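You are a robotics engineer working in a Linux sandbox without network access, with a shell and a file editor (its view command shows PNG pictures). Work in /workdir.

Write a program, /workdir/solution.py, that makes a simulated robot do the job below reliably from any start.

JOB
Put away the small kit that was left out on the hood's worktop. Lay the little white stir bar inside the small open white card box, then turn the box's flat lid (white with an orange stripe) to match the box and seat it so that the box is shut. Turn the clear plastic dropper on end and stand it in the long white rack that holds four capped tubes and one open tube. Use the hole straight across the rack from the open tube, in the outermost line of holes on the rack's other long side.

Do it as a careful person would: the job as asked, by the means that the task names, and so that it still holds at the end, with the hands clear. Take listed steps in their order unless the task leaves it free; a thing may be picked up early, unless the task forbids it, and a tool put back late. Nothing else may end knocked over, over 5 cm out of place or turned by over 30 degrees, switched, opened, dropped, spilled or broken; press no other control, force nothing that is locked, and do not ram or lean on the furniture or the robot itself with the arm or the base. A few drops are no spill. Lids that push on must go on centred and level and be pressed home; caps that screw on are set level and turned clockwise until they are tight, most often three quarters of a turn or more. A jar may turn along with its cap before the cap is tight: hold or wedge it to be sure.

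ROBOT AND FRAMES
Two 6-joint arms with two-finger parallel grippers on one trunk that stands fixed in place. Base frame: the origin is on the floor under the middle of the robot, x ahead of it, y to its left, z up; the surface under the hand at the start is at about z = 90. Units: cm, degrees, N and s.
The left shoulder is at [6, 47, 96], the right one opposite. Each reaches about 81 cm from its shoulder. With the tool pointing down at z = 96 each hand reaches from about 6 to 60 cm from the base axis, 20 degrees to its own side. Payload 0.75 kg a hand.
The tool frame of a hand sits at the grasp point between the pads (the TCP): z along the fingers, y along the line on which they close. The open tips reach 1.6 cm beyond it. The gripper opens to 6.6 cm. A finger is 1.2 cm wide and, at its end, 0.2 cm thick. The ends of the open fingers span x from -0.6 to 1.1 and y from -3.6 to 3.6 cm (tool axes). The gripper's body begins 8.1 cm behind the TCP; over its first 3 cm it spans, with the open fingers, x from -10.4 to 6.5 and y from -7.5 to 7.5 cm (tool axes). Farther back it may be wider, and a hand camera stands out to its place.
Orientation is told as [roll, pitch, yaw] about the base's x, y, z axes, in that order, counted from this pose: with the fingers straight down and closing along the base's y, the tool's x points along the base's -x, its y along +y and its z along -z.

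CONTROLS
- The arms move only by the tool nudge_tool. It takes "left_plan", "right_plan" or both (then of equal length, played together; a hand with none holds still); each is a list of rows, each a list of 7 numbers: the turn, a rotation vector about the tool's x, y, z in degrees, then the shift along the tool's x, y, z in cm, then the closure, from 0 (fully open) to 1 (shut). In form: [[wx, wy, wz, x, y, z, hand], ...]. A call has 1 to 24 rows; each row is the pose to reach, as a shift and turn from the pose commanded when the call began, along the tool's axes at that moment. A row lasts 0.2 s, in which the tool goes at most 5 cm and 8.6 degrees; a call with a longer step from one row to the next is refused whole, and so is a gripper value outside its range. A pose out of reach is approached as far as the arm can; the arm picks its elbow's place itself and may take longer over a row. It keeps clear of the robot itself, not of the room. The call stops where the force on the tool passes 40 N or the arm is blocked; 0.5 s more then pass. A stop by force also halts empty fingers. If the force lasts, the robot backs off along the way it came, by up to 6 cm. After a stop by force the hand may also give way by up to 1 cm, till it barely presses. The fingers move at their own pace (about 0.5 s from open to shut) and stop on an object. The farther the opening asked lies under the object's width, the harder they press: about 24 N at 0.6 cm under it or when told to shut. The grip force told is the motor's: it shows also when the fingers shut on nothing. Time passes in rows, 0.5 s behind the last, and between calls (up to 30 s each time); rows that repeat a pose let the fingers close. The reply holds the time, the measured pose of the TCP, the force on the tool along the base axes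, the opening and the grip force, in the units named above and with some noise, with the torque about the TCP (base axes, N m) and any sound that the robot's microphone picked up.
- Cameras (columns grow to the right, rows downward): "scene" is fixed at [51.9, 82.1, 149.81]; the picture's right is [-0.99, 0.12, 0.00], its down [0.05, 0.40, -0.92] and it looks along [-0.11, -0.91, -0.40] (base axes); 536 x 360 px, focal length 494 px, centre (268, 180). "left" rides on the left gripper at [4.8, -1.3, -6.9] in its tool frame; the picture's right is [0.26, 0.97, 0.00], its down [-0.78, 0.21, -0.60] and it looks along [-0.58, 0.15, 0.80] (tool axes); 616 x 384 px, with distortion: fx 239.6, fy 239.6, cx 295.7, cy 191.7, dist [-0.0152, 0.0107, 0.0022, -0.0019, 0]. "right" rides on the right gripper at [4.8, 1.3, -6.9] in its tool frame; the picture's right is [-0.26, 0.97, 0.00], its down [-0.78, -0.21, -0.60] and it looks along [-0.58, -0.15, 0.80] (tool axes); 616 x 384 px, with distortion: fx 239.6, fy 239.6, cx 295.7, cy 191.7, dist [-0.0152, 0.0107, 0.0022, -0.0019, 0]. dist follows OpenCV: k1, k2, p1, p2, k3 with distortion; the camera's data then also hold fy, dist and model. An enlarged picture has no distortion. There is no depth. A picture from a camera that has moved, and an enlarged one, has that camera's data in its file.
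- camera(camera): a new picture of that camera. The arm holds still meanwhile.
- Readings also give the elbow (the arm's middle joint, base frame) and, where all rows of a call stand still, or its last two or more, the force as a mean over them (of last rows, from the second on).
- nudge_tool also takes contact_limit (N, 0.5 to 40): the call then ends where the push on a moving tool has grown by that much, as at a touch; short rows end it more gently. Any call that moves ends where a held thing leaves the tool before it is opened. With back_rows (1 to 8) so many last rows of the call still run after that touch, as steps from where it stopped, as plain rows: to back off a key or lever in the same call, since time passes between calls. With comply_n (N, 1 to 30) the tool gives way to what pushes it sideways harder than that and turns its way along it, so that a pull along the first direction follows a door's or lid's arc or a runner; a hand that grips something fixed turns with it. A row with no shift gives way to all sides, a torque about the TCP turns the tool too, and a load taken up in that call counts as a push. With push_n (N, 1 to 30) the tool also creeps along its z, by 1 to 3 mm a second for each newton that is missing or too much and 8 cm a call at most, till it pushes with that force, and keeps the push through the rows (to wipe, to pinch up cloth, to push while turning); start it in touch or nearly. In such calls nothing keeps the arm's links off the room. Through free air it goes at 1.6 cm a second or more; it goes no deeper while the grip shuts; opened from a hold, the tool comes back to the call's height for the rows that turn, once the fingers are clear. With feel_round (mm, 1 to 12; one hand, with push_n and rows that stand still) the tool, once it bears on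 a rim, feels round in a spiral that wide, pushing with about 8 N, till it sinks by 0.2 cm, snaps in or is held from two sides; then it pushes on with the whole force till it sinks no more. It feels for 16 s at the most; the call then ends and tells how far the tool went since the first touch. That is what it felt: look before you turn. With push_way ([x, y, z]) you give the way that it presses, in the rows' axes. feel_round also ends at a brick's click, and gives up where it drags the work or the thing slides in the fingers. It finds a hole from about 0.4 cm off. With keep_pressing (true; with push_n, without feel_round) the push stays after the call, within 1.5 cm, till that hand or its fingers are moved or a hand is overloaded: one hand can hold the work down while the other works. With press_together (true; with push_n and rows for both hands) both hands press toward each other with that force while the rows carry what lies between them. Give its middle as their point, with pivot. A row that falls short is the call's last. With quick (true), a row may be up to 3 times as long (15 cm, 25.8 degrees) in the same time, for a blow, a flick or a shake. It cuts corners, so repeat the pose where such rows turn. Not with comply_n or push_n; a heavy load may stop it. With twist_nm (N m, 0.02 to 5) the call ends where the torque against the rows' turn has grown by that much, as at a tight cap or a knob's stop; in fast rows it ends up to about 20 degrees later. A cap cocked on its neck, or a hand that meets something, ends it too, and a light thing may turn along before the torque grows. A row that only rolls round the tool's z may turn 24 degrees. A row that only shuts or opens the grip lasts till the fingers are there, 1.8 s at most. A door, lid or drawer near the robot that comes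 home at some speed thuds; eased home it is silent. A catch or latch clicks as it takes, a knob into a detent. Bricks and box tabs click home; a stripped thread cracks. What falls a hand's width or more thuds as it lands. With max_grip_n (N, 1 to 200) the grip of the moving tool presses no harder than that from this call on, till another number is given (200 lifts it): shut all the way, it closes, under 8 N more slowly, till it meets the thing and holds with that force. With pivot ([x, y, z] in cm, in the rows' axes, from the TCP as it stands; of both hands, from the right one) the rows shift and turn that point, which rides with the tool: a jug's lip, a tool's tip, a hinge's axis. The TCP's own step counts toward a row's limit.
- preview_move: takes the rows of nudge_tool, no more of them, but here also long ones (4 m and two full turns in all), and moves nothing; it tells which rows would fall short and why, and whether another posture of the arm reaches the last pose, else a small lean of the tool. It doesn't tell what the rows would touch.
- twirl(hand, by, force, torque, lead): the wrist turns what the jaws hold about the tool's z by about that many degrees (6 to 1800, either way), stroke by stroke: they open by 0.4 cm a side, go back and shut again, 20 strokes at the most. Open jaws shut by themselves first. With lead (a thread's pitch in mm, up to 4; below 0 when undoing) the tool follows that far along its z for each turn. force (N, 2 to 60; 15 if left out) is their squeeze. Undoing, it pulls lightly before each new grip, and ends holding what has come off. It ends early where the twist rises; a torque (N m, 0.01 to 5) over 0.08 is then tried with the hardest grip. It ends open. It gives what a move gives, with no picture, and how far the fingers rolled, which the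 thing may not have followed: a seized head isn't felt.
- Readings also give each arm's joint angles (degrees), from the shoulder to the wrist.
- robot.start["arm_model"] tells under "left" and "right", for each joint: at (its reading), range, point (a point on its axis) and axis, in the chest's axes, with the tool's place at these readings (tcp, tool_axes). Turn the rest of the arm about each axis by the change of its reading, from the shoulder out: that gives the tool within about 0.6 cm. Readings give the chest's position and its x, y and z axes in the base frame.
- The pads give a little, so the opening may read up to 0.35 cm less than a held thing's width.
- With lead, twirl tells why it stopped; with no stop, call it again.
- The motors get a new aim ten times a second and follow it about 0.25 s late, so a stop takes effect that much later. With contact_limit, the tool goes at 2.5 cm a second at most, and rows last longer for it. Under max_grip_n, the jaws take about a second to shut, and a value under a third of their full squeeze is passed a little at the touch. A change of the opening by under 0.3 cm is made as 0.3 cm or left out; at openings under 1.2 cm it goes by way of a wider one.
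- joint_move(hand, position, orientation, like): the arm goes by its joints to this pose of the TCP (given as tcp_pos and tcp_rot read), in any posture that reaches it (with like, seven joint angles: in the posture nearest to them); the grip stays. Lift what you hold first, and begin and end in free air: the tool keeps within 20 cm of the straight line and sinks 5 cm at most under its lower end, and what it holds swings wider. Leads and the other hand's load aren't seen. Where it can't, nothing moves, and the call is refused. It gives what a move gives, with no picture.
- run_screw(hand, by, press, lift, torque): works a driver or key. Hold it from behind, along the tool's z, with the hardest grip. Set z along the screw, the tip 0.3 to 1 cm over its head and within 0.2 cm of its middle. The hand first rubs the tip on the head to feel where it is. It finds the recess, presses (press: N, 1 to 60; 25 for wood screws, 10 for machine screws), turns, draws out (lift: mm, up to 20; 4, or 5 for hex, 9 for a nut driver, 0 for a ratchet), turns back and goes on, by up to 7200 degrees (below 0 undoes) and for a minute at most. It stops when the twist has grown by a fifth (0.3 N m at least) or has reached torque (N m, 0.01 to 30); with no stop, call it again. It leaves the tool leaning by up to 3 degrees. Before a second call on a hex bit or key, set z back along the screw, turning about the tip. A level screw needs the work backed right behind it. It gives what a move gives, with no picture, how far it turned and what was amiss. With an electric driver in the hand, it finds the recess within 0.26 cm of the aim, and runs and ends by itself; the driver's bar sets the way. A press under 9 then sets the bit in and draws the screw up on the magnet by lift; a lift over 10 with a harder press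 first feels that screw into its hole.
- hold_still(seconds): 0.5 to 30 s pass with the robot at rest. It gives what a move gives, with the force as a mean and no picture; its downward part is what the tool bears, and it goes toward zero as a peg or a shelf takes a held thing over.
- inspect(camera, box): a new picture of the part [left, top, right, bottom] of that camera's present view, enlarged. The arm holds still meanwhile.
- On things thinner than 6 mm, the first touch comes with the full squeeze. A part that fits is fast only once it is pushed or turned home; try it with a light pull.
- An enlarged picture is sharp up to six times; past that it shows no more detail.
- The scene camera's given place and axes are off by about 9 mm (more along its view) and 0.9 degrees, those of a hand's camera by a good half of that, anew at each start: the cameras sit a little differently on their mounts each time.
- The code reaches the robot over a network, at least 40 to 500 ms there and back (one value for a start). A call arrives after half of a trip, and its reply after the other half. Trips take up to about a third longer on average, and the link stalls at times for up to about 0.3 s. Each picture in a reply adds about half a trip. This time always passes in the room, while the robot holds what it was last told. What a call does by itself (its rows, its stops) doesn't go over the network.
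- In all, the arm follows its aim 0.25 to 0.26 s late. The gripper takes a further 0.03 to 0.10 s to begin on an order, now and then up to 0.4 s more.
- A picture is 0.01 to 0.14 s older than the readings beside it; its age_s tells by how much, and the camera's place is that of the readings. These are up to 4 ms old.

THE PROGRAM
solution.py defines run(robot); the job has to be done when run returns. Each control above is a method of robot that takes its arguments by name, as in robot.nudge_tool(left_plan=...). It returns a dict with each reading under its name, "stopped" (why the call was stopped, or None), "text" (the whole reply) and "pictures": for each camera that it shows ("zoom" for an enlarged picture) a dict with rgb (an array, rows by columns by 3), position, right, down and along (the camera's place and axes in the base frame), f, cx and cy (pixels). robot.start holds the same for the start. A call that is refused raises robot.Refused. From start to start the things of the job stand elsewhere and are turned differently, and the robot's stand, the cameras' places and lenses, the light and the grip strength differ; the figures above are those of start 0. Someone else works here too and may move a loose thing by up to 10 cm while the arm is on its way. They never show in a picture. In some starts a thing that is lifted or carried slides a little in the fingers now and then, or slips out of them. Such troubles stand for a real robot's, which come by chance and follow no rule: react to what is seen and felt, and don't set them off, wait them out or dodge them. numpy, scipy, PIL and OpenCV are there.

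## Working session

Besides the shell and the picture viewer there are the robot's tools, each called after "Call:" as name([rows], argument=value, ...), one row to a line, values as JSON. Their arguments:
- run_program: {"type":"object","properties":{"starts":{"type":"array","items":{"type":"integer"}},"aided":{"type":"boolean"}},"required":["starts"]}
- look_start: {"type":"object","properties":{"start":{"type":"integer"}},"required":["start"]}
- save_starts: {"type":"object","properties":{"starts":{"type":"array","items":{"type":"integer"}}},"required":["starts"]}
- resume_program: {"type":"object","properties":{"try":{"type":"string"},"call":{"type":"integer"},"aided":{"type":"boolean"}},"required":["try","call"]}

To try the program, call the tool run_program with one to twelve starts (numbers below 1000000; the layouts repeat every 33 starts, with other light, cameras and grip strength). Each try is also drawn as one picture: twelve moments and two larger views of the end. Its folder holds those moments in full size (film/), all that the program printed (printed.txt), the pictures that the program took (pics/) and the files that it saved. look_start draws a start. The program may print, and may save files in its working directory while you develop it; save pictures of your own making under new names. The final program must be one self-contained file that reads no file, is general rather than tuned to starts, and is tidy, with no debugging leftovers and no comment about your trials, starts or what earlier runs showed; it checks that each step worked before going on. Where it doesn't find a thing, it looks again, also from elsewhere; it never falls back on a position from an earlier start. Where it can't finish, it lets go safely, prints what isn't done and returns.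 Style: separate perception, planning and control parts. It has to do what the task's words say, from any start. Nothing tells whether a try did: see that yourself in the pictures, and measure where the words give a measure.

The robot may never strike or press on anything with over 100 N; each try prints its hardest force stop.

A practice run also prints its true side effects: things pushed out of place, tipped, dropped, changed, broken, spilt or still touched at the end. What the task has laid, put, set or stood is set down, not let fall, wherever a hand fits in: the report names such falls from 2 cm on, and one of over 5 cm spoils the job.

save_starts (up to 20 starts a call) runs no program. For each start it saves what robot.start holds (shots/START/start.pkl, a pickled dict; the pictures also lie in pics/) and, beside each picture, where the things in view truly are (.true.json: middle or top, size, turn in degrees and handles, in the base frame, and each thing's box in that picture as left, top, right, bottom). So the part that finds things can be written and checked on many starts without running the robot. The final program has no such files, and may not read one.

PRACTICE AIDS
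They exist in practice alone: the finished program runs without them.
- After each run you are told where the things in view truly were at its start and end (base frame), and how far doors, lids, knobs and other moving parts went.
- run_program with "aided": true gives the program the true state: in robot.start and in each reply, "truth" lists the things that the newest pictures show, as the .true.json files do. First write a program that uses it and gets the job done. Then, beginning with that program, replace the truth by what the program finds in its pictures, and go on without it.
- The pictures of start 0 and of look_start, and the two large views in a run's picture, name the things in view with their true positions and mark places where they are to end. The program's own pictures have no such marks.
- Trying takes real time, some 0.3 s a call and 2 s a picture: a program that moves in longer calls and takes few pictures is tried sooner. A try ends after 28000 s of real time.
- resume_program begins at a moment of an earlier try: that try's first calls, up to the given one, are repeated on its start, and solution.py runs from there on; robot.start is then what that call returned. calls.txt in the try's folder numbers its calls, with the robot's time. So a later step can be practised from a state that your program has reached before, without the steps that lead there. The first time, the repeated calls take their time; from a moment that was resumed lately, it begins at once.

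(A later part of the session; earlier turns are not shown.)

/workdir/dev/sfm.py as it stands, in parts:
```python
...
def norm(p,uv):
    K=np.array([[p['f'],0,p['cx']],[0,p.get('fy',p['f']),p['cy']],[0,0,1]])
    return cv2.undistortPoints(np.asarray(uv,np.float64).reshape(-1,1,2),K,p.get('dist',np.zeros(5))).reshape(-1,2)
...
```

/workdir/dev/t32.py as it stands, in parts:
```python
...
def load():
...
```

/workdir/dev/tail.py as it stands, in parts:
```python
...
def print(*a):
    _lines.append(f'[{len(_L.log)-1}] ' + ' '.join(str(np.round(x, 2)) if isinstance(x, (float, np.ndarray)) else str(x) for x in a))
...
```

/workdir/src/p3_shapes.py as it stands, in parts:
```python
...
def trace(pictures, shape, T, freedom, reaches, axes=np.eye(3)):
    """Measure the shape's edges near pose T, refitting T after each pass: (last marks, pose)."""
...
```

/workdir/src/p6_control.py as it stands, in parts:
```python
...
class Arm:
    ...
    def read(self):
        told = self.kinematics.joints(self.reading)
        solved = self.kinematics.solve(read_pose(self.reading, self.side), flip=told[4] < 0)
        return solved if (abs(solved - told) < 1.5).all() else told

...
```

```bash
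cd /workdir && cat src/p1_geometry.py src/p2_picture.py
```

```text
# ----------------------------------------------------------------------------------------------
# Geometry (cm and degrees; poses are 4 x 4 matrices, and most functions take stacks of them)
# ----------------------------------------------------------------------------------------------

X, Y, UP = np.eye(3)
TABLE = 90.0
DOWN = np.diag([-1.0, 1.0, -1.0])       # the tool's axes with the fingers straight down
TIPS = np.array([0.3, 0.0, 1.6])        # the point between the fingertips, in the tool's frame
FULL_OPENING = 6.6


def unit(v):
    v = np.asarray(v, float)
    return v / np.maximum(np.linalg.norm(v, axis=-1, keepdims=True), 1e-9)


def pose(rotation=None, position=(0.0, 0.0, 0.0)):
    rotation = np.eye(3) if rotation is None else np.asarray(rotation, float)
    position = np.asarray(position, float)
    out = np.zeros(np.broadcast_shapes(rotation.shape[:-2], position.shape[:-1]) + (4, 4))
    out[..., :3, :3], out[..., :3, 3], out[..., 3, 3] = rotation, position, 1.0
    return out


def turn(axis, angle):
    """Rotation about the x (0), y (1) or z (2) axis."""
    angle = np.radians(angle)
    out = np.zeros(np.shape(angle) + (3, 3))
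    i, j = (axis + 1) % 3, (axis + 2) % 3
    out[..., axis, axis] = 1.0
    out[..., i, i] = out[..., j, j] = np.cos(angle)
    out[..., j, i] = np.sin(angle)
    out[..., i, j] = -np.sin(angle)
    return out


def from_rotvec(vector):
    vector = np.asarray(vector, float)
    matrices = Rotation.from_rotvec(np.radians(vector).reshape(-1, 3)).as_matrix()
    return matrices.reshape(vector.shape[:-1] + (3, 3))


def to_rotvec(rotation):
    vectors = Rotation.from_matrix(np.reshape(rotation, (-1, 3, 3))).as_rotvec()
    return np.degrees(vectors).reshape(np.shape(rotation)[:-2] + (3,))


def inverse(T):
    back = np.swapaxes(T[..., :3, :3], -1, -2)
    return pose(back, -(back @ T[..., :3, 3:])[..., 0])


def apply(T, points):
    return np.asarray(points, float) @ np.swapaxes(T[..., :3, :3], -1, -2) + (
        T[..., None, :3, 3] if T.ndim > 2 else T[:3, 3])


def displaced(T, twist):
    """T shifted by twist[:3] and turned about its own origin by twist[3:], in base axes."""
    twist = np.asarray(twist, float)
    return pose(from_rotvec(twist[..., 3:]) @ T[..., :3, :3], T[..., :3, 3] + twist[..., :3])


def shifted(T, shift):
    return pose(T[..., :3, :3], T[..., :3, 3] + shift)


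def difference(A, B):
    """The twist that displaces B to A."""
    rotation = A[..., :3, :3] @ np.swapaxes(B[..., :3, :3], -1, -2)
    return np.concatenate([A[..., :3, 3] - B[..., :3, 3], to_rotvec(rotation)], -1)


def heading(vector):
    return np.degrees(np.arctan2(vector[..., 1], vector[..., 0]))


def tilt(T):
    return np.degrees(np.arccos(np.clip(T[..., 2, 2], -1, 1)))


def wrap(angle, period=360.0):
    return (angle + period / 2) % period - period / 2


def grid(*ranges):
    """All combinations of the given values, one to a row."""
    return np.stack(np.meshgrid(*ranges, indexing="ij"), -1).reshape(-1, len(ranges)).astype(float)


class Kinematics:
    """One arm: waist, shoulder, elbow and a spherical wrist, with the right arm's signs."""

    JOINTS = [0, 1, 3, 4, 5, 6]

    def __init__(self, start, side):
        model = start["arm_model"][side]
        at, point, axis, limits = (np.array(model[key], float)[self.JOINTS]
                                   for key in ("at", "point", "axis", "range"))
        upper, fore, hand = point[2] - point[1], point[4] - point[2], model["tcp"] - point[4]
        self.side = side
        self.shoulder = point[1] + np.round(start["chest position"], 1)
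        self.lengths = np.linalg.norm([upper, fore, hand], axis=1)
        self.signs = np.sign([axis[0, 2], 1, 1, axis[3] @ fore, 1, axis[5] @ hand])
        self.limits = np.sort(limits * self.signs[:, None], axis=1)
        outward = turn(2, at[0] * self.signs[0])[:, 0]
        self.crank = np.degrees(np.arctan2(upper @ outward, upper[2])) - at[1]

    def joints(self, reading):
        return np.array(reading[self.side + "_joint angles"], float)[self.JOINTS] * self.signs

    def chain(self, q):
        """The elbow's place, the forearm's pose at the wrist, and the tool's pose."""
        q = np.asarray(q, float)
        waist = turn(2, q[..., 0])
        elbow = self.shoulder + self.lengths[0] * (waist @ turn(1, q[..., 1] + self.crank))[..., 2]
        fore = waist @ turn(1, q[..., 1] + q[..., 2]) @ turn(2, q[..., 3])
        wrist = elbow + self.lengths[1] * fore[..., 2]
        tool = fore @ turn(1, q[..., 4]) @ turn(2, q[..., 5])
        return elbow, pose(fore, wrist), pose(tool, wrist + self.lengths[2] * tool[..., 2])

    def forward(self, q):
        return self.chain(q)[2]

    def solve(self, T, flip=False):
        """Joint angles, elbow up, for tool poses; NaN where they are out of reach."""
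        upper, fore, hand = self.lengths
        wrist = T[..., :3, 3] - hand * T[..., :3, 2] - self.shoulder
        cosine = ((wrist ** 2).sum(-1) - upper ** 2 - fore ** 2) / (2 * upper * fore)
        bend = np.arccos(np.where(abs(cosine) < 1, cosine, np.nan))
        lean = (np.arctan2(np.hypot(wrist[..., 0], wrist[..., 1]), wrist[..., 2])
                - np.arctan2(fore * np.sin(bend), upper + fore * np.cos(bend)))
        q = [heading(wrist), np.degrees(lean) - self.crank, np.degrees(bend) + self.crank]
        M = np.swapaxes(turn(2, q[0]) @ turn(1, q[1] + q[2]), -1, -2) @ T[..., :3, :3]
        s = -1.0 if flip else 1.0
        q += [np.degrees(np.arctan2(s * M[..., 1, 2], s * M[..., 0, 2])),
              s * np.degrees(np.arccos(np.clip(M[..., 2, 2], -1, 1))),
              np.degrees(np.arctan2(s * M[..., 2, 1], -s * M[..., 2, 0]))]
        return np.stack(q, -1)

    def gravity(self, q):
        """The links' weight as a torque on each joint (N m, roughly)."""
        elbow, fore, tool = self.chain(q)
        wrist = fore[..., :3, 3]
        side = turn(2, np.asarray(q)[..., 0])[..., 1]
        weights = [(8.0, (self.shoulder + elbow) / 2), (7.5, (elbow + wrist) / 2),
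                   (9.0, (wrist + tool[..., :3, 3]) / 2)]
        joints = [(self.shoulder, side, 0), (elbow, side, 1),
                  (wrist, fore[..., :3, 2], 2), (wrist, fore[..., :3, 1], 2)]
        torques = [sum((np.cross(at - origin, -w * UP) * axis).sum(-1) for w, at in weights[first:])
                   for origin, axis, first in joints]
        none = np.zeros_like(torques[0])
        return np.stack([none, *torques, none], -1) / 100
# ----------------------------------------------------------------------------------------------
# Perception 1: pictures, and straight edges in them
# ----------------------------------------------------------------------------------------------

NOWHERE = -3e4


class Picture:
    """One picture with its lens. `told` is the camera's pose as read, `pose` the best estimate."""

    def __init__(self, data):
        self.rgb = data["rgb"].astype(np.float32)
        self.height, self.width = self.rgb.shape[:2]
        self.focal = np.array([data["f"], data.get("fy", data["f"])], float)
        self.centre = np.array([data["cx"], data["cy"]], float) - 0.5
        self.distortion = np.array(data.get("dist", np.zeros(5)), float)
        axes = np.stack([data["right"], data["down"], data["along"]], 1)
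        self.told = pose(Rotation.from_matrix(axes).as_matrix(), data["position"])
        self.pose = self.told
        self.view = None
        self.channels = {}
        dark = self.channel("bright") < 0.4 * np.percentile(self.channel("bright"), 80)
        dark = (dark & (np.ptp(self.rgb, axis=2) < 40)).astype(np.uint8)
        dark = cv2.morphologyEx(dark, cv2.MORPH_OPEN, np.ones((5, 5)))
        self.free = 1.0 - cv2.dilate(dark, np.ones((5, 5))).astype(np.float32)

    def without(self, clouds):
        """A copy in which the outlines of these point clouds count as hidden."""
        other = copy.copy(self)
        other.free = self.free.copy()
        for cloud in clouds:
            pixels = self.project(cloud)
            pixels = pixels[pixels[:, 0] > NOWHERE]
            if len(pixels) > 2:
                cv2.fillConvexPoly(other.free, cv2.convexHull(np.rint(pixels).astype(np.int32)), 0)
        return other

    def through(self, window):
        """A copy in which all outside the outline of this point cloud counts as hidden."""
        other = copy.copy(self)
        other.free = self.free - self.without([window]).free
        return other

    @property
    def eye(self):
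        return self.pose[:3, 3]

    def channel(self, name):
        if name not in self.channels:
            r, g, b = cv2.split(cv2.GaussianBlur(self.rgb, (0, 0), 0.7))
            self.channels[name] = {
                "bright": lambda: (r + g + b) / 3,
                "warm": lambda: (r + g) / 2 - b,
                "pale": lambda: (r + g + b) / 3 + 2 * ((r + g) / 2 - b),
                "orange": lambda: np.minimum(r - b, 2.5 * (g - b)),
                "red": lambda: r - np.maximum(g, b),
                "blue": lambda: b - np.maximum(r, g),
                "cyan": lambda: np.minimum(g, b) - r,
            }[name]()
        return self.channels[name]

    def plane(self, points):
        """Points of the room on the camera's ideal image plane."""
        local = (np.asarray(points, float) - self.eye) @ self.pose[:3, :3]
        return local[..., :2] / np.where(local[..., 2:] > 0.5, local[..., 2:], np.nan)

    def pixel(self, plane):
        k1, k2, p1, p2, k3 = self.distortion
        x, y = plane[..., 0], plane[..., 1]
        r2 = x * x + y * y
        gain = 1 + r2 * (k1 + r2 * (k2 + r2 * k3))
        bent = np.stack([x * gain + 2 * p1 * x * y + p2 * (r2 + 2 * x * x),
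                         y * gain + p1 * (r2 + 2 * y * y) + 2 * p2 * x * y], -1)
        return np.where(r2[..., None] < 6, bent * self.focal + self.centre, NOWHERE)

    def unbend(self, pixels):
        lens = np.array([[self.focal[0], 0, self.centre[0]], [0, self.focal[1], self.centre[1]],
                         [0, 0, 1]])
        pixels = np.asarray(pixels, float)
        return cv2.undistortPoints(pixels.reshape(-1, 1, 2), lens,
                                   self.distortion).reshape(pixels.shape)

    def project(self, points):
        return self.pixel(self.plane(points))

    def rays(self, plane):
        return unit(np.concatenate([plane, np.ones_like(plane[..., :1])], -1) @ self.pose[:3, :3].T)

    def at_height(self, pixels, height):
        """Where the pixels' rays meet a level plane; NaN for those that do not go down."""
        rays = self.rays(self.unbend(pixels))
        fall = np.where(rays[..., 2:] < -0.05, rays[..., 2:], np.nan)
        return self.eye + rays * (height - self.eye[2]) / fall

    def scale(self, points):
        """Pixels to the cm at these points."""
        depth = (np.asarray(points, float) - self.eye) @ self.pose[:3, 2]
        return self.focal[0] / np.maximum(depth, 0.5)

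    def sample(self, image, pixels, outside=None):
        flat = np.reshape(pixels, (-1, 2)).astype(np.float32)
        count = len(flat)
        flat = np.resize(flat, (-(-count // 1024), 1024, 2))
        border = cv2.BORDER_REPLICATE if outside is None else cv2.BORDER_CONSTANT
        values = cv2.remap(image, flat, None, cv2.INTER_LINEAR, borderMode=border,
                           borderValue=outside or 0)
        return values.ravel()[:count].reshape(np.shape(pixels)[:-1])

    def shows(self, points):
        """Which points lie inside the picture and not behind the dark parts of the robot."""
        return self.sample(self.free, self.project(points), outside=0) > 0.99

    def glared(self, points):
        """Whether the picture is so bright at these points that white things would hardly show."""
        shown = points[self.shows(points)]
        return len(shown) > 0 and np.mean(self.sample(self.channel("bright"), self.project(shown)) > 235) > 0.3


class Edge(NamedTuple):
    """A straight edge of a model: the channel falls from `inside` of it to `outside`."""
    start: np.ndarray
    end: np.ndarray
    outward: np.ndarray
    channel: str = "bright"
    slack: float = 0.02
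    ridge: float = 0.0
    reach: float = 1.0
    least: float = 1.5

    def moved(self, T):
        return self._replace(start=apply(T, self.start), end=apply(T, self.end),
                             outward=T[:3, :3] @ self.outward)


class Marks(NamedTuple):
    """Measurements: each point is seen on the image line through `seen` across `normal`."""
    points: np.ndarray
    seen: np.ndarray
    normal: np.ndarray
    sigma: np.ndarray

    @staticmethod
    def join(parts):
        empty = Marks(np.zeros((0, 3)), np.zeros((0, 2)), np.zeros((0, 2)), np.zeros(0))
        return Marks(*map(np.concatenate, zip(empty, *parts)))

    def moved(self, T):
        return self._replace(points=apply(T, self.points))

    def residuals(self, camera, T):
        """Misfit in sigmas, and its derivative by a twist of the thing about its origin."""
        world = apply(T, self.points)
        local = (world - camera[:3, 3]) @ camera[:3, :3]
        plane = local[:, :2] / local[:, 2:]
        slope = np.c_[self.normal, -(self.normal * plane).sum(1)] / local[:, 2:]
        slope = slope @ camera[:3, :3].T / self.sigma[:, None]
        misfit = ((plane - self.seen) * self.normal).sum(1) / self.sigma
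        return misfit, np.c_[slope, np.radians(np.cross(world - T[:3, 3], slope))]


def edge_samples(picture, edge, count):
    """Points along an edge, their places on the image plane, and its outward normal there."""
    points = edge.start + np.linspace(0.06, 0.94, count)[:, None] * (edge.end - edge.start)
    plane = picture.plane(points)
    along = unit(plane[-1] - plane[0])
    normal = np.array([along[1], -along[0]])
    middle = points[count // 2]
    outward = picture.plane(middle + 0.05 * edge.outward) - picture.plane(middle)
    return points, plane, normal * (1.0 if normal @ outward >= 0 else -1.0)


def measure_edge(picture, edge, reach, masked=True):
    """Find an edge within `reach` pixels of where it is expected: (Marks, contrast) or None."""
    count, step, focal = 24, 0.5, picture.focal[0]
    points, plane, normal = edge_samples(picture, edge, count)
    if not np.isfinite(plane).all() or np.linalg.norm(plane[-1] - plane[0]) * focal < 1:
        return None
    scale = picture.scale(points).mean()
    arm = max(2, round(edge.ridge * scale / step)) if edge.ridge else 2
    span = int(np.ceil(reach / step)) + 1
    offsets = np.arange(-span - arm, span + arm + 1) * step
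    across = plane[:, None] + offsets[:, None] / focal * normal
    spacing = (plane[1] - plane[0]) / 3
    pixels = picture.pixel(across + np.arange(-1, 2)[:, None, None, None] * spacing)
    profile = picture.sample(picture.channel(edge.channel), pixels).mean(0)
    before, here, after = profile[:, :-2 * arm], profile[:, arm:-arm], profile[:, 2 * arm:]
    response = here - (before + after) / 2 if edge.ridge else before - after
    mask = picture.free if masked else np.ones_like(picture.free)
    usable = picture.sample(mask, pixels[1][:, arm:-arm], outside=0) > 0.99
    if usable.any(1).sum() < 6:
        return None
    response = np.where(usable, response, 0.0)

    # The line with the most support, then each sample's own peak beside that line.
    where = np.linspace(0, 1, count)
    ends = grid(np.arange(1, 2 * span), np.arange(1, 2 * span))
    ends = ends[abs(ends[:, 0] - ends[:, 1]) <= max(4, span)]
    lines = np.rint(ends[:, :1] + (ends[:, 1:] - ends[:, :1]) * where).astype(int)
    support = np.sqrt(np.maximum(response, 0))[np.arange(count), lines].sum(1)
    line = lines[np.argmax(support * (1 - 0.15 * ((ends - span) ** 2).mean(1) / span ** 2))]
    rows = np.arange(count)[:, None]
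    near = np.clip(line[:, None] + np.arange(-2, 3), 1, 2 * span - 1)
    peak = near[rows[:, 0], response[rows, near].argmax(1)]
    low, top, high = response[rows, peak[:, None] + np.arange(-1, 2)].T
    good = usable[rows, peak[:, None] + np.arange(-1, 2)].all(1)
    good &= (top >= np.maximum(low, high)) & (top > edge.least)
    if good.sum() < 6:
        return None
    good &= top > 0.3 * np.median(top[good])
    found = (peak - span + 0.5 * (low - high) / np.minimum(low - 2 * top + high, -1e-3)) * step
    basis = np.c_[np.ones(count), (plane - plane[0]) @ unit(plane[-1] - plane[0]) * focal]
    for limit in (1.0, 0.7, 0.7):
        if good.sum() < max(6, 0.45 * usable.any(1).sum()):
            return None
        fitted = basis @ np.linalg.lstsq(basis[good], found[good], rcond=None)[0]
        good &= abs(found - fitted) < limit
    if good.sum() < 5:
        return None
    kept = np.flatnonzero(good)
    kept = kept[[len(kept) // 8, -1 - len(kept) // 8]]
    scatter = np.std((found - fitted)[good])
    sigma = np.hypot(np.hypot(0.12, 0.5 * scatter), edge.slack * scale) / focal
    marks = Marks(points[kept], plane[kept] + fitted[kept, None] / focal * normal,
                  np.tile(normal, (2, 1)), np.full(2, sigma))
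    return marks, float(np.median(top[good]))


def blobs(picture, channel, level, least):
    """Connected patches of a colour, each as an array of pixels."""
    mask = (picture.channel(channel) > level).astype(np.uint8)
    count, labels, stats, _ = cv2.connectedComponentsWithStats(mask)
    return [np.argwhere(labels == i)[:, ::-1].astype(float)
            for i in range(1, count) if stats[i, cv2.CC_STAT_AREA] >= least]


def fit_pose(sights, T, sigma, axes=np.eye(3)):
    """The pose near T that suits the (marks, camera) pairs; `sigma` is its freedom in `axes`."""
    freedom = np.kron(np.eye(2), axes) * np.asarray(sigma, float)
    x = np.zeros(6)
    for soft in (20.0, 8.0, 3.0, 2.0, 2.0):
        misfit, slope = map(np.concatenate, zip(*(marks.residuals(camera, displaced(T, freedom @ x))
                                                  for marks, camera in sights)))
        slope = slope @ freedom
        weight = 1 / (1 + (misfit / soft) ** 2)
        x -= np.linalg.solve(slope.T @ (slope * weight[:, None]) + np.eye(6),
                             slope.T @ (misfit * weight) + x)
    return displaced(T, freedom @ x)
```

```bash
cd /workdir && cat dev/rep.py dev/ev.py dev/lp.py dev/aimed.py dev/tail.py dev/build.py; ls runs/028_start21 runs/028_start21/film
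```

```text
# compact report of runs: python rep.py 015 [-v]
import sys,glob,pickle,re,numpy as np
for d in sorted(glob.glob(f'/workdir/runs/{sys.argv[1]}_start*'),key=lambda d:int(d.split('start')[1])):
    if len(sys.argv)>2 and d.split('start')[1] not in sys.argv[2:]: continue
    try: L=pickle.load(open(d+'/log.pkl','rb'))
    except Exception as e: print(d,'no log'); continue
    T={}
    for n,k,r in L:
        for t in r.get('truth',[]) or []: T[t['name']]=t
    tr=open(d+'/trace.txt').read().split('\n')
    out=d.split('/')[-1]
    if T:
        c=lambda n:np.array(T[n].get('centre',T[n].get('top')))
        b=T['indicator paper box']; out+=f" bar {(c('stir bar')-c('indicator paper box')).round(1)} lid {(c('box lid')-c('indicator paper box')).round(1)} {(T['box lid']['yaw']-b['yaw']+90)%180-90:.0f}"
        out+=f" drp {(c('dropper')-c('sample rack front hole')).round(1)} tilt {T['dropper']['tilt']}"
    print(out,'rim',[l.split()[-1] for l in tr if '] rim' in l],'picks',len([l for l in tr if '> pick' in l]),'lose',[l.split('lose ')[1] for l in tr if 'world.lose' in l])
    for l in tr:
        if re.match(r'\[\d+\] [A-Z]',l) or 'Trouble' in l or 'Error' in l: print('    ',l[:170])
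# events with the truth of lid and box beside them: python dev/ev.py RUN first last [names]
import sys,pickle,re,numpy as np
run,a,b=sys.argv[1],int(sys.argv[2]),int(sys.argv[3]); names=sys.argv[4:] or ['box lid','indicator paper box']
L=pickle.load(open(f'/workdir/runs/{run}/log.pkl','rb'))
T={};TT=[]
for n,k,r in L:
    T={**T,**{t['name']:t for t in r.get('truth',[]) or []}}; TT.append(T)
last=None
for l in open(f'/workdir/runs/{run}/trace.txt'):
    m=re.match(r'\[(\d+)\] (.*)',l)
    if not m or not a<=int(m[1])<=b or re.match(r'travel|> set|  observe \S+ ?\S* True',m[2]): continue
    t=TT[int(m[1])]; s=' '.join(f"|{t[n].get('centre',t[n].get('top'))} y{t[n]['yaw']:.0f} t{t[n].get('tilt')}" for n in names if n in t)
    print(f'[{m[1]}]',m[2][:95],s if s!=last else ''); last=s
# pictures from a log: python dev/lp.py RUN cols idx...
import sys,pickle,cv2,numpy as np
sys.path.insert(0,'/workdir/dev')
from mont import mont
L=pickle.load(open(f'/workdir/runs/{sys.argv[1]}/log.pkl','rb'))
ims=[]
for i in sys.argv[3:]:
    i=next(j for j in range(int(i),len(L)) if L[j][2].get('pictures')); P=L[i][2]['pictures']; k=L[i][1].get('camera')
    p=P['zoom'] if 'zoom' in P else P[k] if k in P else list(P.values())[0]
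    im=p['rgb'].copy(); cv2.putText(im,str(i),(5,18),0,0.6,(255,0,0),2); ims.append(im)
mont(ims,int(sys.argv[2]),'/workdir/tmp/a.png')
# rebuild aimed pictures of a run from its log and notes
from lib import *
class Run:
    def __init__(s,run):
        s.L=loadlog(run); s.N=pickle.load(open(f'/workdir/runs/{run}/notes.pkl','rb')); st=s.L[0][2]
        s.side=s.N[0].get('side','right'); s.kin=Kinematics(st,s.side)
        s.est=Estimate(s.kin,inverse(read_pose(st,s.side))@Picture(st['pictures'][s.side]).told,Picture(st['pictures']['scene']).told)
        s.trace=open(f'/workdir/runs/{run}/trace.txt').read()
    def note(s,i): return ([n for n in s.N if n['call']<=i] or s.N[:1])[-1]
    def pic(s,i):
        s.est.errors=s.note(i)['errors']; P=s.L[i][2]['pictures']; p=Picture(P['zoom'] if 'zoom' in P else P[s.side])
        j=i
        while 'zoom' in s.L[j][2]['pictures']: j-=1
        p.view=View(s.kin.solve(Picture(s.L[j][2]['pictures'][s.side]).told@inverse(s.est.told_mount))); return s.est.aim(p)
    def tool(s,p): return p.pose@inverse(s.est.mount())
    def truth(s,i):
        T={}
        for n,k,r in s.L[:i+1]: T.update({t['name']:t for t in r.get('truth',[]) or []})
        return T
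import pickle, time, traceback
np.set_printoptions(suppress=True, linewidth=170, precision=2)
_run = run
class _Log:
    def __init__(s, robot): s.r = robot; s.log = [('start', {}, robot.start)]; s.Refused = robot.Refused; s.start = robot.start; s.notes = []; s.truth = {}
    def __getattr__(s, n):
        def f(**k):
            r = getattr(s.r, n)(**k); s.log.append((n, k, r))
            for t in r.get('truth', []) or []: s.truth[t['name']] = t
            return r
        return f
_L = None
_lines = []
def print(*a):
    _lines.append(f'[{len(_L.log)-1}] ' + ' '.join(str(np.round(x, 2)) if isinstance(x, (float, np.ndarray)) else str(x) for x in a))
def _wrap(cls, name, after=None):
    f = getattr(cls, name)
    def g(self, *a, **k):
        if after is None: print('>', name, *[getattr(x, 'name', type(x).__name__) for x in a])
        r = f(self, *a, **k)
        if after: after(self, a, r)
        return r
    setattr(cls, name, g)
def _note(job, a, r):
    w = job.world
    _L.notes.append(dict(call=len(_L.log)-1, errors=job.arm.estimate.errors.copy(), stays={s.name: t.pose.copy() for s, t in w.stays.items()}, hood=w.hood.pose,
                         load=job.load and (job.load.shape.name, job.load.pose), tool=job.arm.tool, side=job.arm.side))
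def _obs(job, a, r): _note(job, a, r); print('  observe', a[0].name, r, 'missing', [s.name for s in job.world.missing])
for _n in ('pick', 'set_down', 'let_go', 'press_home', 'study', 'fold'): _wrap(Job, _n)
_wrap(Job, 'observe', _obs); _wrap(Job, 'watch_load', _note)
_wrap(World, 'put', lambda w, a, r: print('  world.put', a[0].name, a[1][:3, 3], heading(a[1][:, 0])))
_wrap(World, 'lose', lambda w, a, r: print('  world.lose', a[0].name))
def run(robot):
    global _L
    import builtins
    _L = _Log(robot); t0 = time.process_time()
    try: _run(_L)
    except Exception: print(traceback.format_exc()); builtins.print(traceback.format_exc()[-400:])
    finally:
        pickle.dump(_L.log, open('log.pkl', 'wb')); pickle.dump(_L.notes, open('notes.pkl', 'wb')); open('trace.txt', 'w').write('\n'.join(_lines) + '\n')
        builtins.print('\n'.join(l[:150] for l in _lines if l.split('] ', 1)[1][:1].isupper())[-500:], f'cpu {time.process_time()-t0:.0f}s calls {len(_L.log)}')
import glob,sys
parts=[open(f).read().strip('\n') for f in sorted(glob.glob('/workdir/src/p*.py'))]
s='\n\n\n'.join(parts)+'\n'
if 'final' not in sys.argv: s+='\n\n'+open('/workdir/dev/tail.py').read()+'def FORCE_DRAG(): return False\n'
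for a in sys.argv[1:]:
    if a.endswith('.py'): s+=open('/workdir/dev/'+a).read()
    if '=' in a: s+=a+'\n'
open('/workdir/solution.py','w').write(s); compile(s,'solution.py','exec'); print(len(s.splitlines()),'lines')
runs/028_start21:
calls.txt
film
film.png
log.pkl
notes.pkl
pics
printed.txt
solution.py
trace.txt

runs/028_start21/film:
00_0s.png
01_28s.png
02_62s.png
03_88s.png
04_114s.png
05_146s.png
06_174s.png
07_217s.png
08_275s.png
09_344s.png
10_404s.png
11_493s.png
```

```bash
cd /workdir && cat > /tmp/t.py <<'E'
import sys,pickle,re,numpy as np
for run in ['028_start21','028_start27','028_start34','028_start37','028_start19']:
    L=pickle.load(open(f'/workdir/runs/{run}/log.pkl','rb'))
    tr=open(f'/workdir/runs/{run}/trace.txt').read().split('\n')
    i0=max(int(re.match(r'\[(\d+)\]',l)[1]) for l in tr if '> set_down InRack' in l)
    print('=====',run,i0,len(L))
    ev={}
    for l in tr:
        m=re.match(r'\[(\d+)\] (.*)',l)
        if m and int(m[1])>=i0 and not m[2].startswith('travel'): ev.setdefault(int(m[1]),[]).append(m[2][:90])
    T={};last=None
    for i,(n,k,r) in enumerate(L):
        T.update({t['name']:t for t in r.get('truth',[]) or []})
        if i<i0: continue
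        has='dropper' in [t['name'] for t in r.get('truth',[]) or []]
        d=T['dropper'];h=T['sample rack front hole']
        off=(np.array(d['centre'])-np.array(h.get('centre',h.get('top')))).round(2)
        s=f"{off} tilt {d['tilt']} yaw {d['yaw']:.0f} rack {T['sample rack']['centre']} {T['sample rack']['yaw']}"
        if np.linalg.norm(off[:2])<3: print(i,n[:6],r.get('right_width',r.get('left_width')),'*' if has else ' ',s if s!=last else '',ev.get(i,''))
        last=s
E
dev/x /tmp/t.py
```

```text
===== 028_start21 208 243
214 nudge_ 0.64 * [ 0.   0.1 13.2] tilt 82 yaw -148 rack [73.1, -10.7, 92.6] -92.0 
215 nudge_ 0.64 *  
216 camera None *  ['  observe rack False missing []']
217 nudge_ 0.64 * [-0.1  0.3 12.4] tilt 82 yaw -148 rack [73.1, -10.6, 92.6] -91.0 
218 nudge_ 0.64 * [ 0.   0.1 12.4] tilt 82 yaw -149 rack [73.1, -10.7, 92.6] -91.0 
219 nudge_ 0.64 * [ 0.   0.  10.9] tilt 82 yaw -149 rack [73.1, -10.7, 92.6] -91.0 
220 nudge_ 0.64 * [-0.1  0.2 11. ] tilt 82 yaw -149 rack [73.1, -10.7, 92.6] -91.0 
221 nudge_ 0.64 * [-0.1  0.2 11. ] tilt 82 yaw -150 rack [73.1, -10.7, 92.6] -91.0 
222 nudge_ 0.64 * [-0.1  0.  10.9] tilt 82 yaw -148 rack [73.1, -10.7, 92.6] -91.0 
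223 nudge_ 0.64 * [-0.1  0.2 11.4] tilt 82 yaw -149 rack [73.1, -10.7, 92.6] -91.0 
224 nudge_ 0.64 * [-0.1  0.2 11.3] tilt 82 yaw -149 rack [73.1, -10.7, 92.6] -91.0 
225 nudge_ 0.64 * [-0.1  0.1  9.3] tilt 82 yaw -148 rack [73.1, -10.7, 92.6] -91.0 
226 nudge_ 0.64 *  
227 nudge_ 0.64 * [0.  0.1 7.9] tilt 82 yaw -147 rack [73.1, -10.7, 92.6] -91.0 
228 nudge_ 0.64 * [-0.1  0.2  7.7] tilt 82 yaw -150 rack [73.1, -10.7, 92.6] -91.0 
229 nudge_ 0.64 * [-0.1  0.2  7.7] tilt 82 yaw -148 rack [73.1, -10.7, 92.6] -91.0 ['above [-0.02 -0.05 -0.61  0.13  0.01 -0.16]']
230 nudge_ 0.64 * [0.3 0.4 7.9] tilt 82 yaw -149 rack [73.1, -10.7, 92.6] -91.0 
231 nudge_ 0.64 * [0.3 0.5 7.7] tilt 82 yaw -149 rack [73.1, -10.6, 92.6] -92.0 
232 nudge_ 0.64 * [0.4 0.5 7.7] tilt 82 yaw -148 rack [73.1, -10.6, 92.6] -92.0 
233 nudge_ 0.64 *  ['touch 0.53 [-0.31 -0.12 -0.53 -0.54  1.12 -0.13]', '> let_go InRack ndarray']
234 nudge_ 1.0 * [1.1 1.1 7.1] tilt 64 yaw -140 rack [73.1, -10.6, 92.6] -92.0 
235 nudge_ 3.44 * [1.1 1.2 7.1] tilt 64 yaw -137 rack [73.1, -10.6, 92.6] -92.0 
236 nudge_ 3.44 *  
237 nudge_ 6.6 *  
238 camera None *  
239 nudge_ 6.6 *  
240 camera None *  ['> fold']
241 nudge_ 6.6 *  
242 nudge_ 6.6 *  
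===== 028_start27 167 202
173 nudge_ 0.61 * [ 0.2  0.2 14.3] tilt 85 yaw -146 rack [68.1, -5.7, 92.6] -92.0 
174 camera None *  ['  observe rack False missing []']
175 nudge_ 0.61 * [ 0.2  0.2 13.1] tilt 85 yaw -148 rack [68.1, -5.7, 92.6] -92.0 
176 nudge_ 0.61 * [ 0.2  0.2 13.1] tilt 85 yaw -147 rack [68.1, -5.7, 92.6] -92.0 
177 nudge_ 0.61 * [ 0.2  0.4 13.2] tilt 85 yaw -146 rack [68.1, -5.7, 92.6] -92.0 
178 nudge_ 0.61 * [ 0.2  0.4 11.8] tilt 85 yaw -148 rack [68.1, -5.7, 92.6] -92.0 
179 nudge_ 0.61 * [ 0.2  0.4 11.7] tilt 85 yaw -147 rack [68.1, -5.7, 92.6] -92.0 
180 nudge_ 0.61 * [ 0.3  0.3 10. ] tilt 85 yaw -148 rack [68.1, -5.7, 92.6] -92.0 
181 nudge_ 0.61 * [0.3 0.3 9.9] tilt 85 yaw -148 rack [68.1, -5.7, 92.6] -92.0 
182 nudge_ 0.61 * [0.5 0.3 8.6] tilt 85 yaw -146 rack [68.1, -5.6, 92.6] -92.0 
183 nudge_ 0.61 * [0.4 0.3 8.3] tilt 85 yaw -147 rack [68.1, -5.6, 92.6] -92.0 
184 nudge_ 0.61 * [0.4 0.3 8.3] tilt 85 yaw -146 rack [68.1, -5.6, 92.6] -92.0 
185 nudge_ 0.61 * [0.4 0.3 8.4] tilt 85 yaw -146 rack [68.1, -5.6, 92.6] -92.0 
186 nudge_ 0.61 *  
187 nudge_ 0.61 *  ['above [-0.07  0.05 -0.69  0.05 -0.05  0.21]']
188 nudge_ 0.61 * [0.3 0.6 8.4] tilt 85 yaw -147 rack [68.4, -5.6, 92.6] -92.0 
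189 nudge_ 0.61 * [0.4 0.5 8.1] tilt 85 yaw -145 rack [68.4, -5.6, 92.6] -92.0 
190 nudge_ 0.61 * [0.4 0.5 7.8] tilt 85 yaw -145 rack [68.4, -5.6, 92.6] -92.0 
191 nudge_ 0.61 *  ['touch -0.01 [-0.05  0.12  0.01  0.13  0.06 -0.03]', '> let_go InRack ndarray']
192 nudge_ 1.01 * [0.4 0.6 7.7] tilt 84 yaw -139 rack [68.4, -5.6, 92.6] -92.0 
193 nudge_ 3.4 * [1.1 1.2 7.1] tilt 63 yaw -138 rack [68.4, -5.6, 92.6] -92.0 
194 nudge_ 3.4 *  
195 nudge_ 6.59 *  
196 camera None *  
197 nudge_ 6.59 *  
198 nudge_ 6.59 *  
199 camera None *  ['> fold']
200 nudge_ 6.59 *  
201 nudge_ 6.59 *  
===== 028_start34 132 203
144 nudge_ 0.65 * [-0.6 -1.  19.6] tilt 64 yaw 87 rack [63.1, -10.7, 92.6] -92.0 
145 nudge_ 0.65 * [-0.2 -1.6 18.3] tilt 53 yaw 69 rack [63.1, -10.7, 92.6] -92.0 
146 camera None *  
170 nudge_ 0.65 * [ 0.6  0.4 13.5] tilt 80 yaw -151 rack [63.1, -10.7, 92.6] -92.0 
171 camera None *  ['  observe rack False missing []']
172 nudge_ 0.65 * [ 0.5  0.3 12.8] tilt 80 yaw -151 rack [63.1, -10.7, 92.6] -92.0 
173 nudge_ 0.65 * [ 0.6  0.4 13.1] tilt 80 yaw -152 rack [63.1, -10.7, 92.6] -92.0 
174 nudge_ 0.65 * [ 0.6  0.3 11.5] tilt 80 yaw -151 rack [63.1, -10.7, 92.6] -92.0 
175 nudge_ 0.65 * [ 0.5  0.4 11.4] tilt 80 yaw -150 rack [63.1, -10.7, 92.6] -92.0 
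176 nudge_ 0.65 * [ 0.5  0.5 10. ] tilt 80 yaw -152 rack [63.1, -10.7, 92.6] -92.0 
177 nudge_ 0.65 * [ 0.5  0.3 10. ] tilt 80 yaw -152 rack [63.1, -10.7, 92.6] -92.0 
178 nudge_ 0.65 * [0.6 0.2 8.4] tilt 80 yaw -152 rack [63.1, -10.7, 92.6] -92.0 
179 nudge_ 0.65 * [0.5 0.3 8.2] tilt 80 yaw -151 rack [63.1, -10.7, 92.6] -92.0 
180 nudge_ 0.65 * [0.6 0.3 8.4] tilt 80 yaw -152 rack [63.1, -10.7, 92.6] -92.0 ['above [-0.02  0.01 -0.66 -0.03 -0.05  0.09]']
181 nudge_ 0.65 * [0.8 0.7 8.6] tilt 80 yaw -154 rack [63.3, -10.6, 92.6] -92.0 
182 nudge_ 0.65 * [0.7 0.7 8.2] tilt 80 yaw -153 rack [63.4, -10.6, 92.6] -92.0 
183 nudge_ 0.65 * [0.7 0.7 7.9] tilt 80 yaw -153 rack [63.4, -10.6, 92.6] -92.0 
184 nudge_ 0.65 * [0.6 0.6 7.8] tilt 80 yaw -152 rack [63.4, -10.6, 92.6] -92.0 
185 nudge_ 0.65 * [0.7 0.6 7.7] tilt 80 yaw -152 rack [63.4, -10.6, 92.6] -92.0 
186 nudge_ 0.65 * [0.6 0.6 7.7] tilt 80 yaw -151 rack [63.4, -10.6, 92.6] -92.0 ['touch -0.08 [-0.2  -0.1   0.08 -0.07  0.84 -0.19]', '> let_go InRack ndarray']
187 nudge_ 1.06 * [1.1 1.1 7.1] tilt 64 yaw -139 rack [63.4, -10.6, 92.6] -92.0 
188 nudge_ 3.46 * [1.1 1.2 7.1] tilt 63 yaw -138 rack [63.4, -10.6, 92.6] -92.0 
189 nudge_ 3.46 *  
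190 nudge_ 6.54 *  
191 camera None *  
192 nudge_ 6.54 *  
193 nudge_ 6.54 *  
194 camera None *  
195 nudge_ 6.54 *  
196 nudge_ 6.54 *  
197 camera None *  
198 nudge_ 6.54 *  
199 nudge_ 6.54 *  
200 nudge_ 6.54 *  
201 camera None *  ['> fold']
202 nudge_ 6.54 *  
===== 028_start37 213 249
218 nudge_ 0.63 * [ 0.8  0.3 13.6] tilt 91 yaw -107 rack [73.1, -10.7, 92.6] -92.0 
219 camera None *  ['  observe rack False missing []']
220 nudge_ 0.63 * [ 0.8  0.3 12.8] tilt 91 yaw -102 rack [73.1, -10.7, 92.6] -92.0 
221 nudge_ 0.63 * [ 0.8  0.3 12.6] tilt 91 yaw -105 rack [73.1, -10.7, 92.6] -92.0 
222 nudge_ 0.63 *  
223 nudge_ 0.63 * [ 0.8  0.3 12.7] tilt 91 yaw -105 rack [73.1, -10.7, 92.6] -92.0 
224 nudge_ 0.63 * [ 0.8  0.3 12.7] tilt 91 yaw -104 rack [73.1, -10.7, 92.6] -92.0 
225 nudge_ 0.63 * [ 0.7  0.3 12.6] tilt 91 yaw -106 rack [73.1, -10.7, 92.6] -92.0 
226 nudge_ 0.63 * [ 0.8  0.3 11.5] tilt 91 yaw -102 rack [73.1, -10.7, 92.6] -92.0 
227 nudge_ 0.63 * [ 0.8  0.3 11.5] tilt 91 yaw -101 rack [73.1, -10.7, 92.6] -92.0 
228 nudge_ 0.63 * [ 0.7  0.3 11.5] tilt 91 yaw -103 rack [73.1, -10.7, 92.6] -92.0 
229 nudge_ 0.63 * [ 0.8  0.3 10.1] tilt 90 yaw -98 rack [73.1, -10.7, 92.6] -92.0 
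230 nudge_ 0.63 * [0.7 0.2 9.8] tilt 91 yaw -100 rack [73.1, -10.7, 92.6] -92.0 
231 nudge_ 0.63 * [0.7 0.3 9.8] tilt 91 yaw -109 rack [73.1, -10.7, 92.6] -92.0 
232 nudge_ 0.63 * [0.7 0.3 9.9] tilt 91 yaw -109 rack [73.1, -10.7, 92.6] -92.0 
233 nudge_ 0.63 * [0.8 0.3 8.7] tilt 90 yaw -97 rack [73.1, -10.7, 92.6] -92.0 
234 nudge_ 0.63 * [0.8 0.3 8.5] tilt 90 yaw -97 rack [73.1, -10.7, 92.6] -92.0 
235 nudge_ 0.63 * [0.8 0.3 8.5] tilt 90 yaw -100 rack [73.1, -10.7, 92.6] -92.0 
236 nudge_ 0.63 * [0.7 0.3 8.4] tilt 91 yaw -106 rack [73.1, -10.7, 92.6] -92.0 ['above [ 0.03  0.04 -0.76 -0.13 -0.17  0.18]']
237 nudge_ 0.63 * [0.9 0.7 8.4] tilt 91 yaw -103 rack [73.2, -10.6, 92.6] -92.0 
238 nudge_ 0.63 * [0.9 0.6 8.2] tilt 90 yaw -97 rack [73.3, -10.6, 92.6] -92.0 
239 nudge_ 0.63 * [0.8 0.6 7.9] tilt 90 yaw -97 rack [73.4, -10.5, 92.6] -92.0 
240 nudge_ 0.63 * [0.8 0.6 7.7] tilt 90 yaw -99 rack [73.4, -10.5, 92.6] -92.0 
241 nudge_ 0.63 * [0.8 0.6 7.7] tilt 90 yaw -100 rack [73.4, -10.5, 92.6] -92.0 ['touch 0.09 [-0.14 -0.13 -0.09 -0.34  0.51 -0.35]', '> let_go InRack ndarray']
242 nudge_ 1.04 * [0.9 0.6 7.7] tilt 91 yaw -101 rack [73.4, -10.5, 92.6] -92.0 
243 nudge_ 3.4 *  
244 nudge_ 3.4 *  
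245 nudge_ 6.59 *  
246 camera None *  ['> fold']
247 nudge_ 6.59 *  
248 nudge_ 6.59 *  
===== 028_start19 128 159
133 nudge_ 0.63 * [ 0.3  0.4 13.3] tilt 84 yaw -155 rack [68.1, -15.7, 92.6] -92.0 
134 camera None *  ['  observe rack False missing []']
135 nudge_ 0.63 * [ 0.4  0.4 13. ] tilt 85 yaw -153 rack [68.1, -15.7, 92.6] -92.0 
136 nudge_ 0.63 * [ 0.3  0.4 13. ] tilt 85 yaw -153 rack [68.1, -15.7, 92.6] -92.0 
137 nudge_ 0.63 * [ 0.2  0.4 11.6] tilt 85 yaw -152 rack [68.1, -15.7, 92.6] -92.0 
138 nudge_ 0.63 * [ 0.2  0.4 11.7] tilt 85 yaw -154 rack [68.1, -15.7, 92.6] -92.0 
139 nudge_ 0.63 * [ 0.3  0.4 10.2] tilt 85 yaw -154 rack [68.1, -15.7, 92.6] -92.0 
140 nudge_ 0.63 * [ 0.3  0.4 10.1] tilt 85 yaw -154 rack [68.1, -15.7, 92.6] -92.0 
141 nudge_ 0.63 * [ 0.3  0.4 10.1] tilt 85 yaw -150 rack [68.1, -15.7, 92.6] -92.0 
142 nudge_ 0.63 * [ 0.2  0.5 10. ] tilt 85 yaw -150 rack [68.1, -15.7, 92.6] -92.0 
143 nudge_ 0.63 * [0.3 0.4 8.5] tilt 85 yaw -152 rack [68.1, -15.7, 92.6] -92.0 
144 nudge_ 0.63 * [0.2 0.5 8.4] tilt 85 yaw -154 rack [68.1, -15.7, 92.6] -92.0 
145 nudge_ 0.63 * [0.3 0.5 8.4] tilt 85 yaw -152 rack [68.1, -15.7, 92.6] -92.0 
146 nudge_ 0.63 * [0.3 0.4 8.5] tilt 85 yaw -153 rack [68.1, -15.7, 92.6] -92.0 ['above [-0.04 -0.05 -0.75 -0.06  0.09  0.14]']
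147 nudge_ 0.63 * [0.5 0.6 8.3] tilt 85 yaw -154 rack [68.2, -15.6, 92.6] -92.0 
148 nudge_ 0.63 * [0.6 0.7 8.1] tilt 85 yaw -155 rack [68.4, -15.4, 92.6] -92.0 
149 nudge_ 0.63 * [0.6 0.7 7.9] tilt 85 yaw -152 rack [68.4, -15.4, 92.6] -92.0 
150 nudge_ 0.63 * [0.6 0.7 7.8] tilt 85 yaw -150 rack [68.4, -15.4, 92.6] -92.0 
151 nudge_ 0.63 * [0.6 0.7 7.7] tilt 85 yaw -148 rack [68.4, -15.4, 92.6] -92.0 ['touch 0.0 [-0.17 -0.06 -0.    0.22  0.52 -0.21]', '> let_go InRack ndarray']
152 nudge_ 1.03 * [0.6 0.7 7.8] tilt 85 yaw -147 rack [68.4, -15.4, 92.6] -92.0 
153 nudge_ 3.44 *  
154 nudge_ 3.44 *  
155 nudge_ 6.61 *  
156 camera None * [0.4 0.6 7.8] tilt 85 yaw -147 rack [68.4, -15.4, 92.6] -92.0 ['> fold']
157 nudge_ 6.61 *  
158 nudge_ 6.61 *  
```

```bash
cd /workdir && cat > /tmp/t.py <<'E'
import sys,pickle,re,glob,numpy as np
first=True
for d in sorted(glob.glob('/workdir/runs/02*_start*')+glob.glob('/workdir/runs/01[5-9]_start*')):
    try: L=pickle.load(open(d+'/log.pkl','rb')); tr=open(d+'/trace.txt').read().split('\n')
    except Exception: continue
    ii=[int(re.match(r'\[(\d+)\]',l)[1]) for l in tr if '> let_go InRack' in l]
    if not ii: continue
    T={};S=[]
    for i,(n,k,r) in enumerate(L):
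        T={**T,**{t['name']:t for t in r.get('truth',[]) or []}};S.append(T)
    if 'dropper' not in T: continue
    if first: print(T['dropper'],T['sample rack front hole'],T['sample rack']); first=False
    def f(T):
        dd=T['dropper'];h=T['sample rack front hole']
        off=(np.array(dd['centre'])-np.array(h.get('centre',h.get('top'))))
        u=np.array([np.cos(np.radians(dd['yaw'])),np.sin(np.radians(dd['yaw']))])*np.cos(np.radians(dd['tilt']))
        return f"{dd['tilt']:3d}/{dd['yaw']:5.0f} c{off.round(1)} tip{(off[:2]+7.7*u).round(1)}"
    i=ii[-1]; side='right' if 'right_plan' in L[i][1] else 'left'
    print(d.split('/')[-1].ljust(12),f(S[i]),'|',S[i+1]['dropper']['tilt'],S[i+2]['dropper']['tilt'],'|',f(S[-1]),np.round(L[i][2][side+'_tcp_rot']))
E
dev/x /tmp/t.py
```

```text
{'name': 'dropper', 'centre': [65.9, -15.7, 98.2], 'size': [15.5, 1.3, 1.4], 'yaw': -147.0, 'tilt': 82, 'foot_top_z': [90.5, 106.0]} {'name': 'sample rack front hole', 'top': [65.4, -16.4, 90.5], 'size': [1.7, 1.7], 'yaw': -92.0} {'name': 'sample rack', 'centre': [68.3, -15.6, 92.6], 'size': [23.6, 8.3, 5.2], 'yaw': -92.0, 'tilt': 0, 'foot_top_z': [90.0, 95.2]}
018_start0    82/ -147 c[0.6 0.8 7.7] tip[-0.3  0.2] | 82 82 |  82/ -147 c[0.5 0.7 7.7] tip[-0.4  0.1] [  1. -53.  10.]
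018_start10   82/ -163 c[0.4 0.5 7.8] tip[-0.6  0.2] | 63 63 |  63/ -138 c[1.1 1.2 7.1] tip[-1.5 -1.1] [ -1. -60.  31.]
018_start16   84/ -146 c[0.5 0.6 7.7] tip[-0.2  0.1] | 83 83 |  83/ -139 c[0.5 0.7 7.7] tip[-0.2  0.1] [ -3. -54.   7.]
018_start2    84/ -150 c[0.5 0.6 7.8] tip[-0.2  0.2] | 84 84 |  84/ -150 c[0.5 0.6 7.8] tip[-0.2  0.2] [ -7. -53.  20.]
018_start25   83/ -148 c[0.6 0.7 7.7] tip[-0.2  0.2] | 83 83 |  83/ -143 c[0.6 0.7 7.7] tip[-0.1  0.1] [-12. -62.  18.]
018_start3    83/ -152 c[ 0.4 -3.2  7.7] tip[-0.4 -3.6] | 83 83 |  83/ -151 c[ 0.4 -3.2  7.7] tip[-0.4 -3.7] [ -4. -53.   9.]
018_start5    80/ -104 c[0.5 0.6 7.7] tip[ 0.2 -0.7] | 76 67 |  67/ -105 c[0.7 1.3 7.4] tip[-0.1 -1.6] [-24. -70.  41.]
018_start7    83/ -146 c[0.5 0.6 7.8] tip[-0.3  0.1] | 83 83 |  83/ -146 c[0.4 0.6 7.8] tip[-0.4  0.1] [  7. -53.   4.]
018_start9    83/ -139 c[0.5 0.6 7.8] tip[-0.2 -0. ] | 83 83 |  83/ -140 c[0.5 0.5 7.8] tip[-0.2 -0.1] [ -8. -65.  23.]
019_start12   84/ -135 c[0.4 0.5 7.8] tip[-0.2 -0.1] | 84 84 |  84/ -134 c[0.4 0.5 7.8] tip[-0.2 -0.1] [-17. -61.  37.]
019_start13   85/ -157 c[0.4 0.5 7.8] tip[-0.2  0.2] | 85 85 |  85/ -150 c[0.4 0.6 7.8] tip[-0.2  0.3] [ -9. -57.  14.]
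019_start15   84/ -139 c[0.4 0.6 7.8] tip[-0.2  0.1] | 84 84 |  84/ -138 c[0.4 0.6 7.8] tip[-0.2  0.1] [ -5. -59.  15.]
019_start17   85/ -147 c[0.8 0.7 7.8] tip[0.2 0.3] | 85 85 |  85/ -147 c[0.4 0.6 7.8] tip[-0.2  0.2] [ -6. -68.   8.]
019_start18   86/ -155 c[0.4 0.7 7.7] tip[-0.1  0.5] | 86 86 |  86/ -156 c[0.4 0.7 7.8] tip[-0.1  0.5] [-12. -61.  36.]
019_start20   84/ -127 c[0.5 0.5 7.8] tip[ 0.  -0.1] | 84 84 |  84/ -127 c[0.4 0.5 7.8] tip[-0.1 -0.1] [ -3. -56.  -1.]
019_start23   85/ -148 c[0.4 0.6 7.8] tip[-0.2  0.2] | 85 85 |  85/ -148 c[0.4 0.5 7.8] tip[-0.2  0.1] [-12. -72.  24.]
019_start8    84/ -138 c[0.4 0.4 7.8] tip[-0.2 -0.1] | 84 84 |  84/ -139 c[0.4 0.4 7.8] tip[-0.2 -0.1] [  1. -60.  17.]
027_start0    85/ -151 c[0.7 0.8 7.8] tip[0.1 0.5] | 85 85 |  85/ -151 c[0.4 0.5 7.8] tip[-0.2  0.2] [  2. -54.   3.]
027_start19   85/ -155 c[0.4 0.6 7.7] tip[-0.2  0.3] | 85 85 |  85/ -154 c[0.4 0.6 7.8] tip[-0.2  0.3] [ -4. -54.   8.]
027_start21   84/ -150 c[0.5 0.6 7.7] tip[-0.2  0.2] | 84 84 |  84/ -151 c[0.5 0.6 7.8] tip[-0.2  0.2] [ -2. -61.  31.]
027_start22   84/ -144 c[0.4 0.6 7.8] tip[-0.3  0.1] | 84 84 |  84/ -148 c[0.5 0.6 7.8] tip[-0.2  0.2] [ -2. -57.  25.]
027_start24   85/ -146 c[0.4 0.6 7.8] tip[-0.2  0.2] | 85 85 |  85/ -146 c[0.4 0.6 7.8] tip[-0.2  0.2] [ -1. -54.  11.]
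027_start26   86/ -148 c[0.5 0.7 7.7] tip[0.  0.4] | 86 86 |  86/ -146 c[0.5 0.7 7.7] tip[0.1 0.4] [ -7. -55.   3.]
027_start27   84/ -139 c[2.3 0.6 7.7] tip[1.7 0.1] | 84 84 |  84/ -138 c[2.3 0.6 7.8] tip[1.7 0.1] [  6. -62.  17.]
027_start29   84/  180 c[0.5 0.4 7.8] tip[-0.3  0.4] | 84 84 |  84/  180 c[0.5 0.4 7.8] tip[-0.3  0.4] [ -0. -56.  28.]
027_start3    85/ -147 c[0.4 0.6 7.8] tip[-0.2  0.2] | 85 85 |  85/ -146 c[0.4 0.6 7.8] tip[-0.2  0.2] [ -4. -54.   9.]
027_start30   85/ -144 c[0.5 0.5 7.8] tip[-0.   0.1] | 85 85 |  85/ -144 c[0.4 0.5 7.8] tip[-0.1  0.1] [  3. -52.  14.]
027_start31   85/ -147 c[0.5 0.5 7.8] tip[-0.1  0.1] | 85 85 |  85/ -147 c[0.4 0.5 7.8] tip[-0.2  0.1] [  2. -60.  15.]
027_start32   87/ -172 c[ 0.3 -8.8  7.7] tip[-0.1 -8.9] | 87 87 |  87/ -163 c[ 0.3 -8.8  7.7] tip[-0.1 -8.9] [ -7. -52. -32.]
028_start19   85/ -148 c[0.6 0.7 7.7] tip[0.  0.3] | 85 85 |  85/ -147 c[0.4 0.6 7.8] tip[-0.2  0.2] [ -4. -54.   9.]
028_start21   82/ -148 c[0.4 0.5 7.7] tip[-0.5 -0.1] | 64 64 |  64/ -137 c[1.1 1.2 7.1] tip[-1.4 -1.1] [ -2. -61.  31.]
028_start27   85/ -145 c[0.4 0.5 7.8] tip[-0.1  0.1] | 84 63 |  63/ -138 c[1.1 1.2 7.1] tip[-1.5 -1.1] [  5. -60.  12.]
028_start32   83/ -139 c[0.5 0.6 7.7] tip[-0.2 -0. ] | 83 83 |  83/ -140 c[0.5 0.6 7.8] tip[-0.2 -0. ] [ -0. -52.  36.]
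028_start34   80/ -151 c[0.6 0.6 7.7] tip[-0.6 -0. ] | 64 63 |  63/ -138 c[1.1 1.2 7.1] tip[-1.5 -1.1] [ -1. -55.  14.]
028_start37   90/ -100 c[0.8 0.6 7.7] tip[0.8 0.6] | 91 91 |  91/ -101 c[0.9 0.6 7.7] tip[0.9 0.7] [ -1. -62.  26.]
028_start41   85/ -134 c[0.4 0.4 7.8] tip[-0.1 -0.1] | 84 84 |  84/ -131 c[0.4 0.5 7.8] tip[-0.1 -0.1] [  2. -60.  16.]
028_start43   84/ -142 c[0.7 0.6 7.8] tip[0.1 0.1] | 84 84 |  84/ -142 c[0.7 0.6 7.8] tip[0.1 0.1] [ -6. -56.  35.]
028_start46   85/ -149 c[0.7 0.7 7.7] tip[0.1 0.4] | 85 85 |  85/ -150 c[0.4 0.6 7.8] tip[-0.2  0.3] [-11. -57.  16.]
028_start57   85/ -141 c[0.8 0.8 7.7] tip[0.3 0.4] | 85 85 |  85/ -140 c[0.4 0.7 7.8] tip[-0.1  0.3] [ -2. -55.  12.]
028_start58   86/ -151 c[0.4 0.6 7.7] tip[-0.1  0.3] | 86 86 |  86/ -151 c[0.4 0.6 7.8] tip[-0.1  0.3] [-10. -64.  16.]
```

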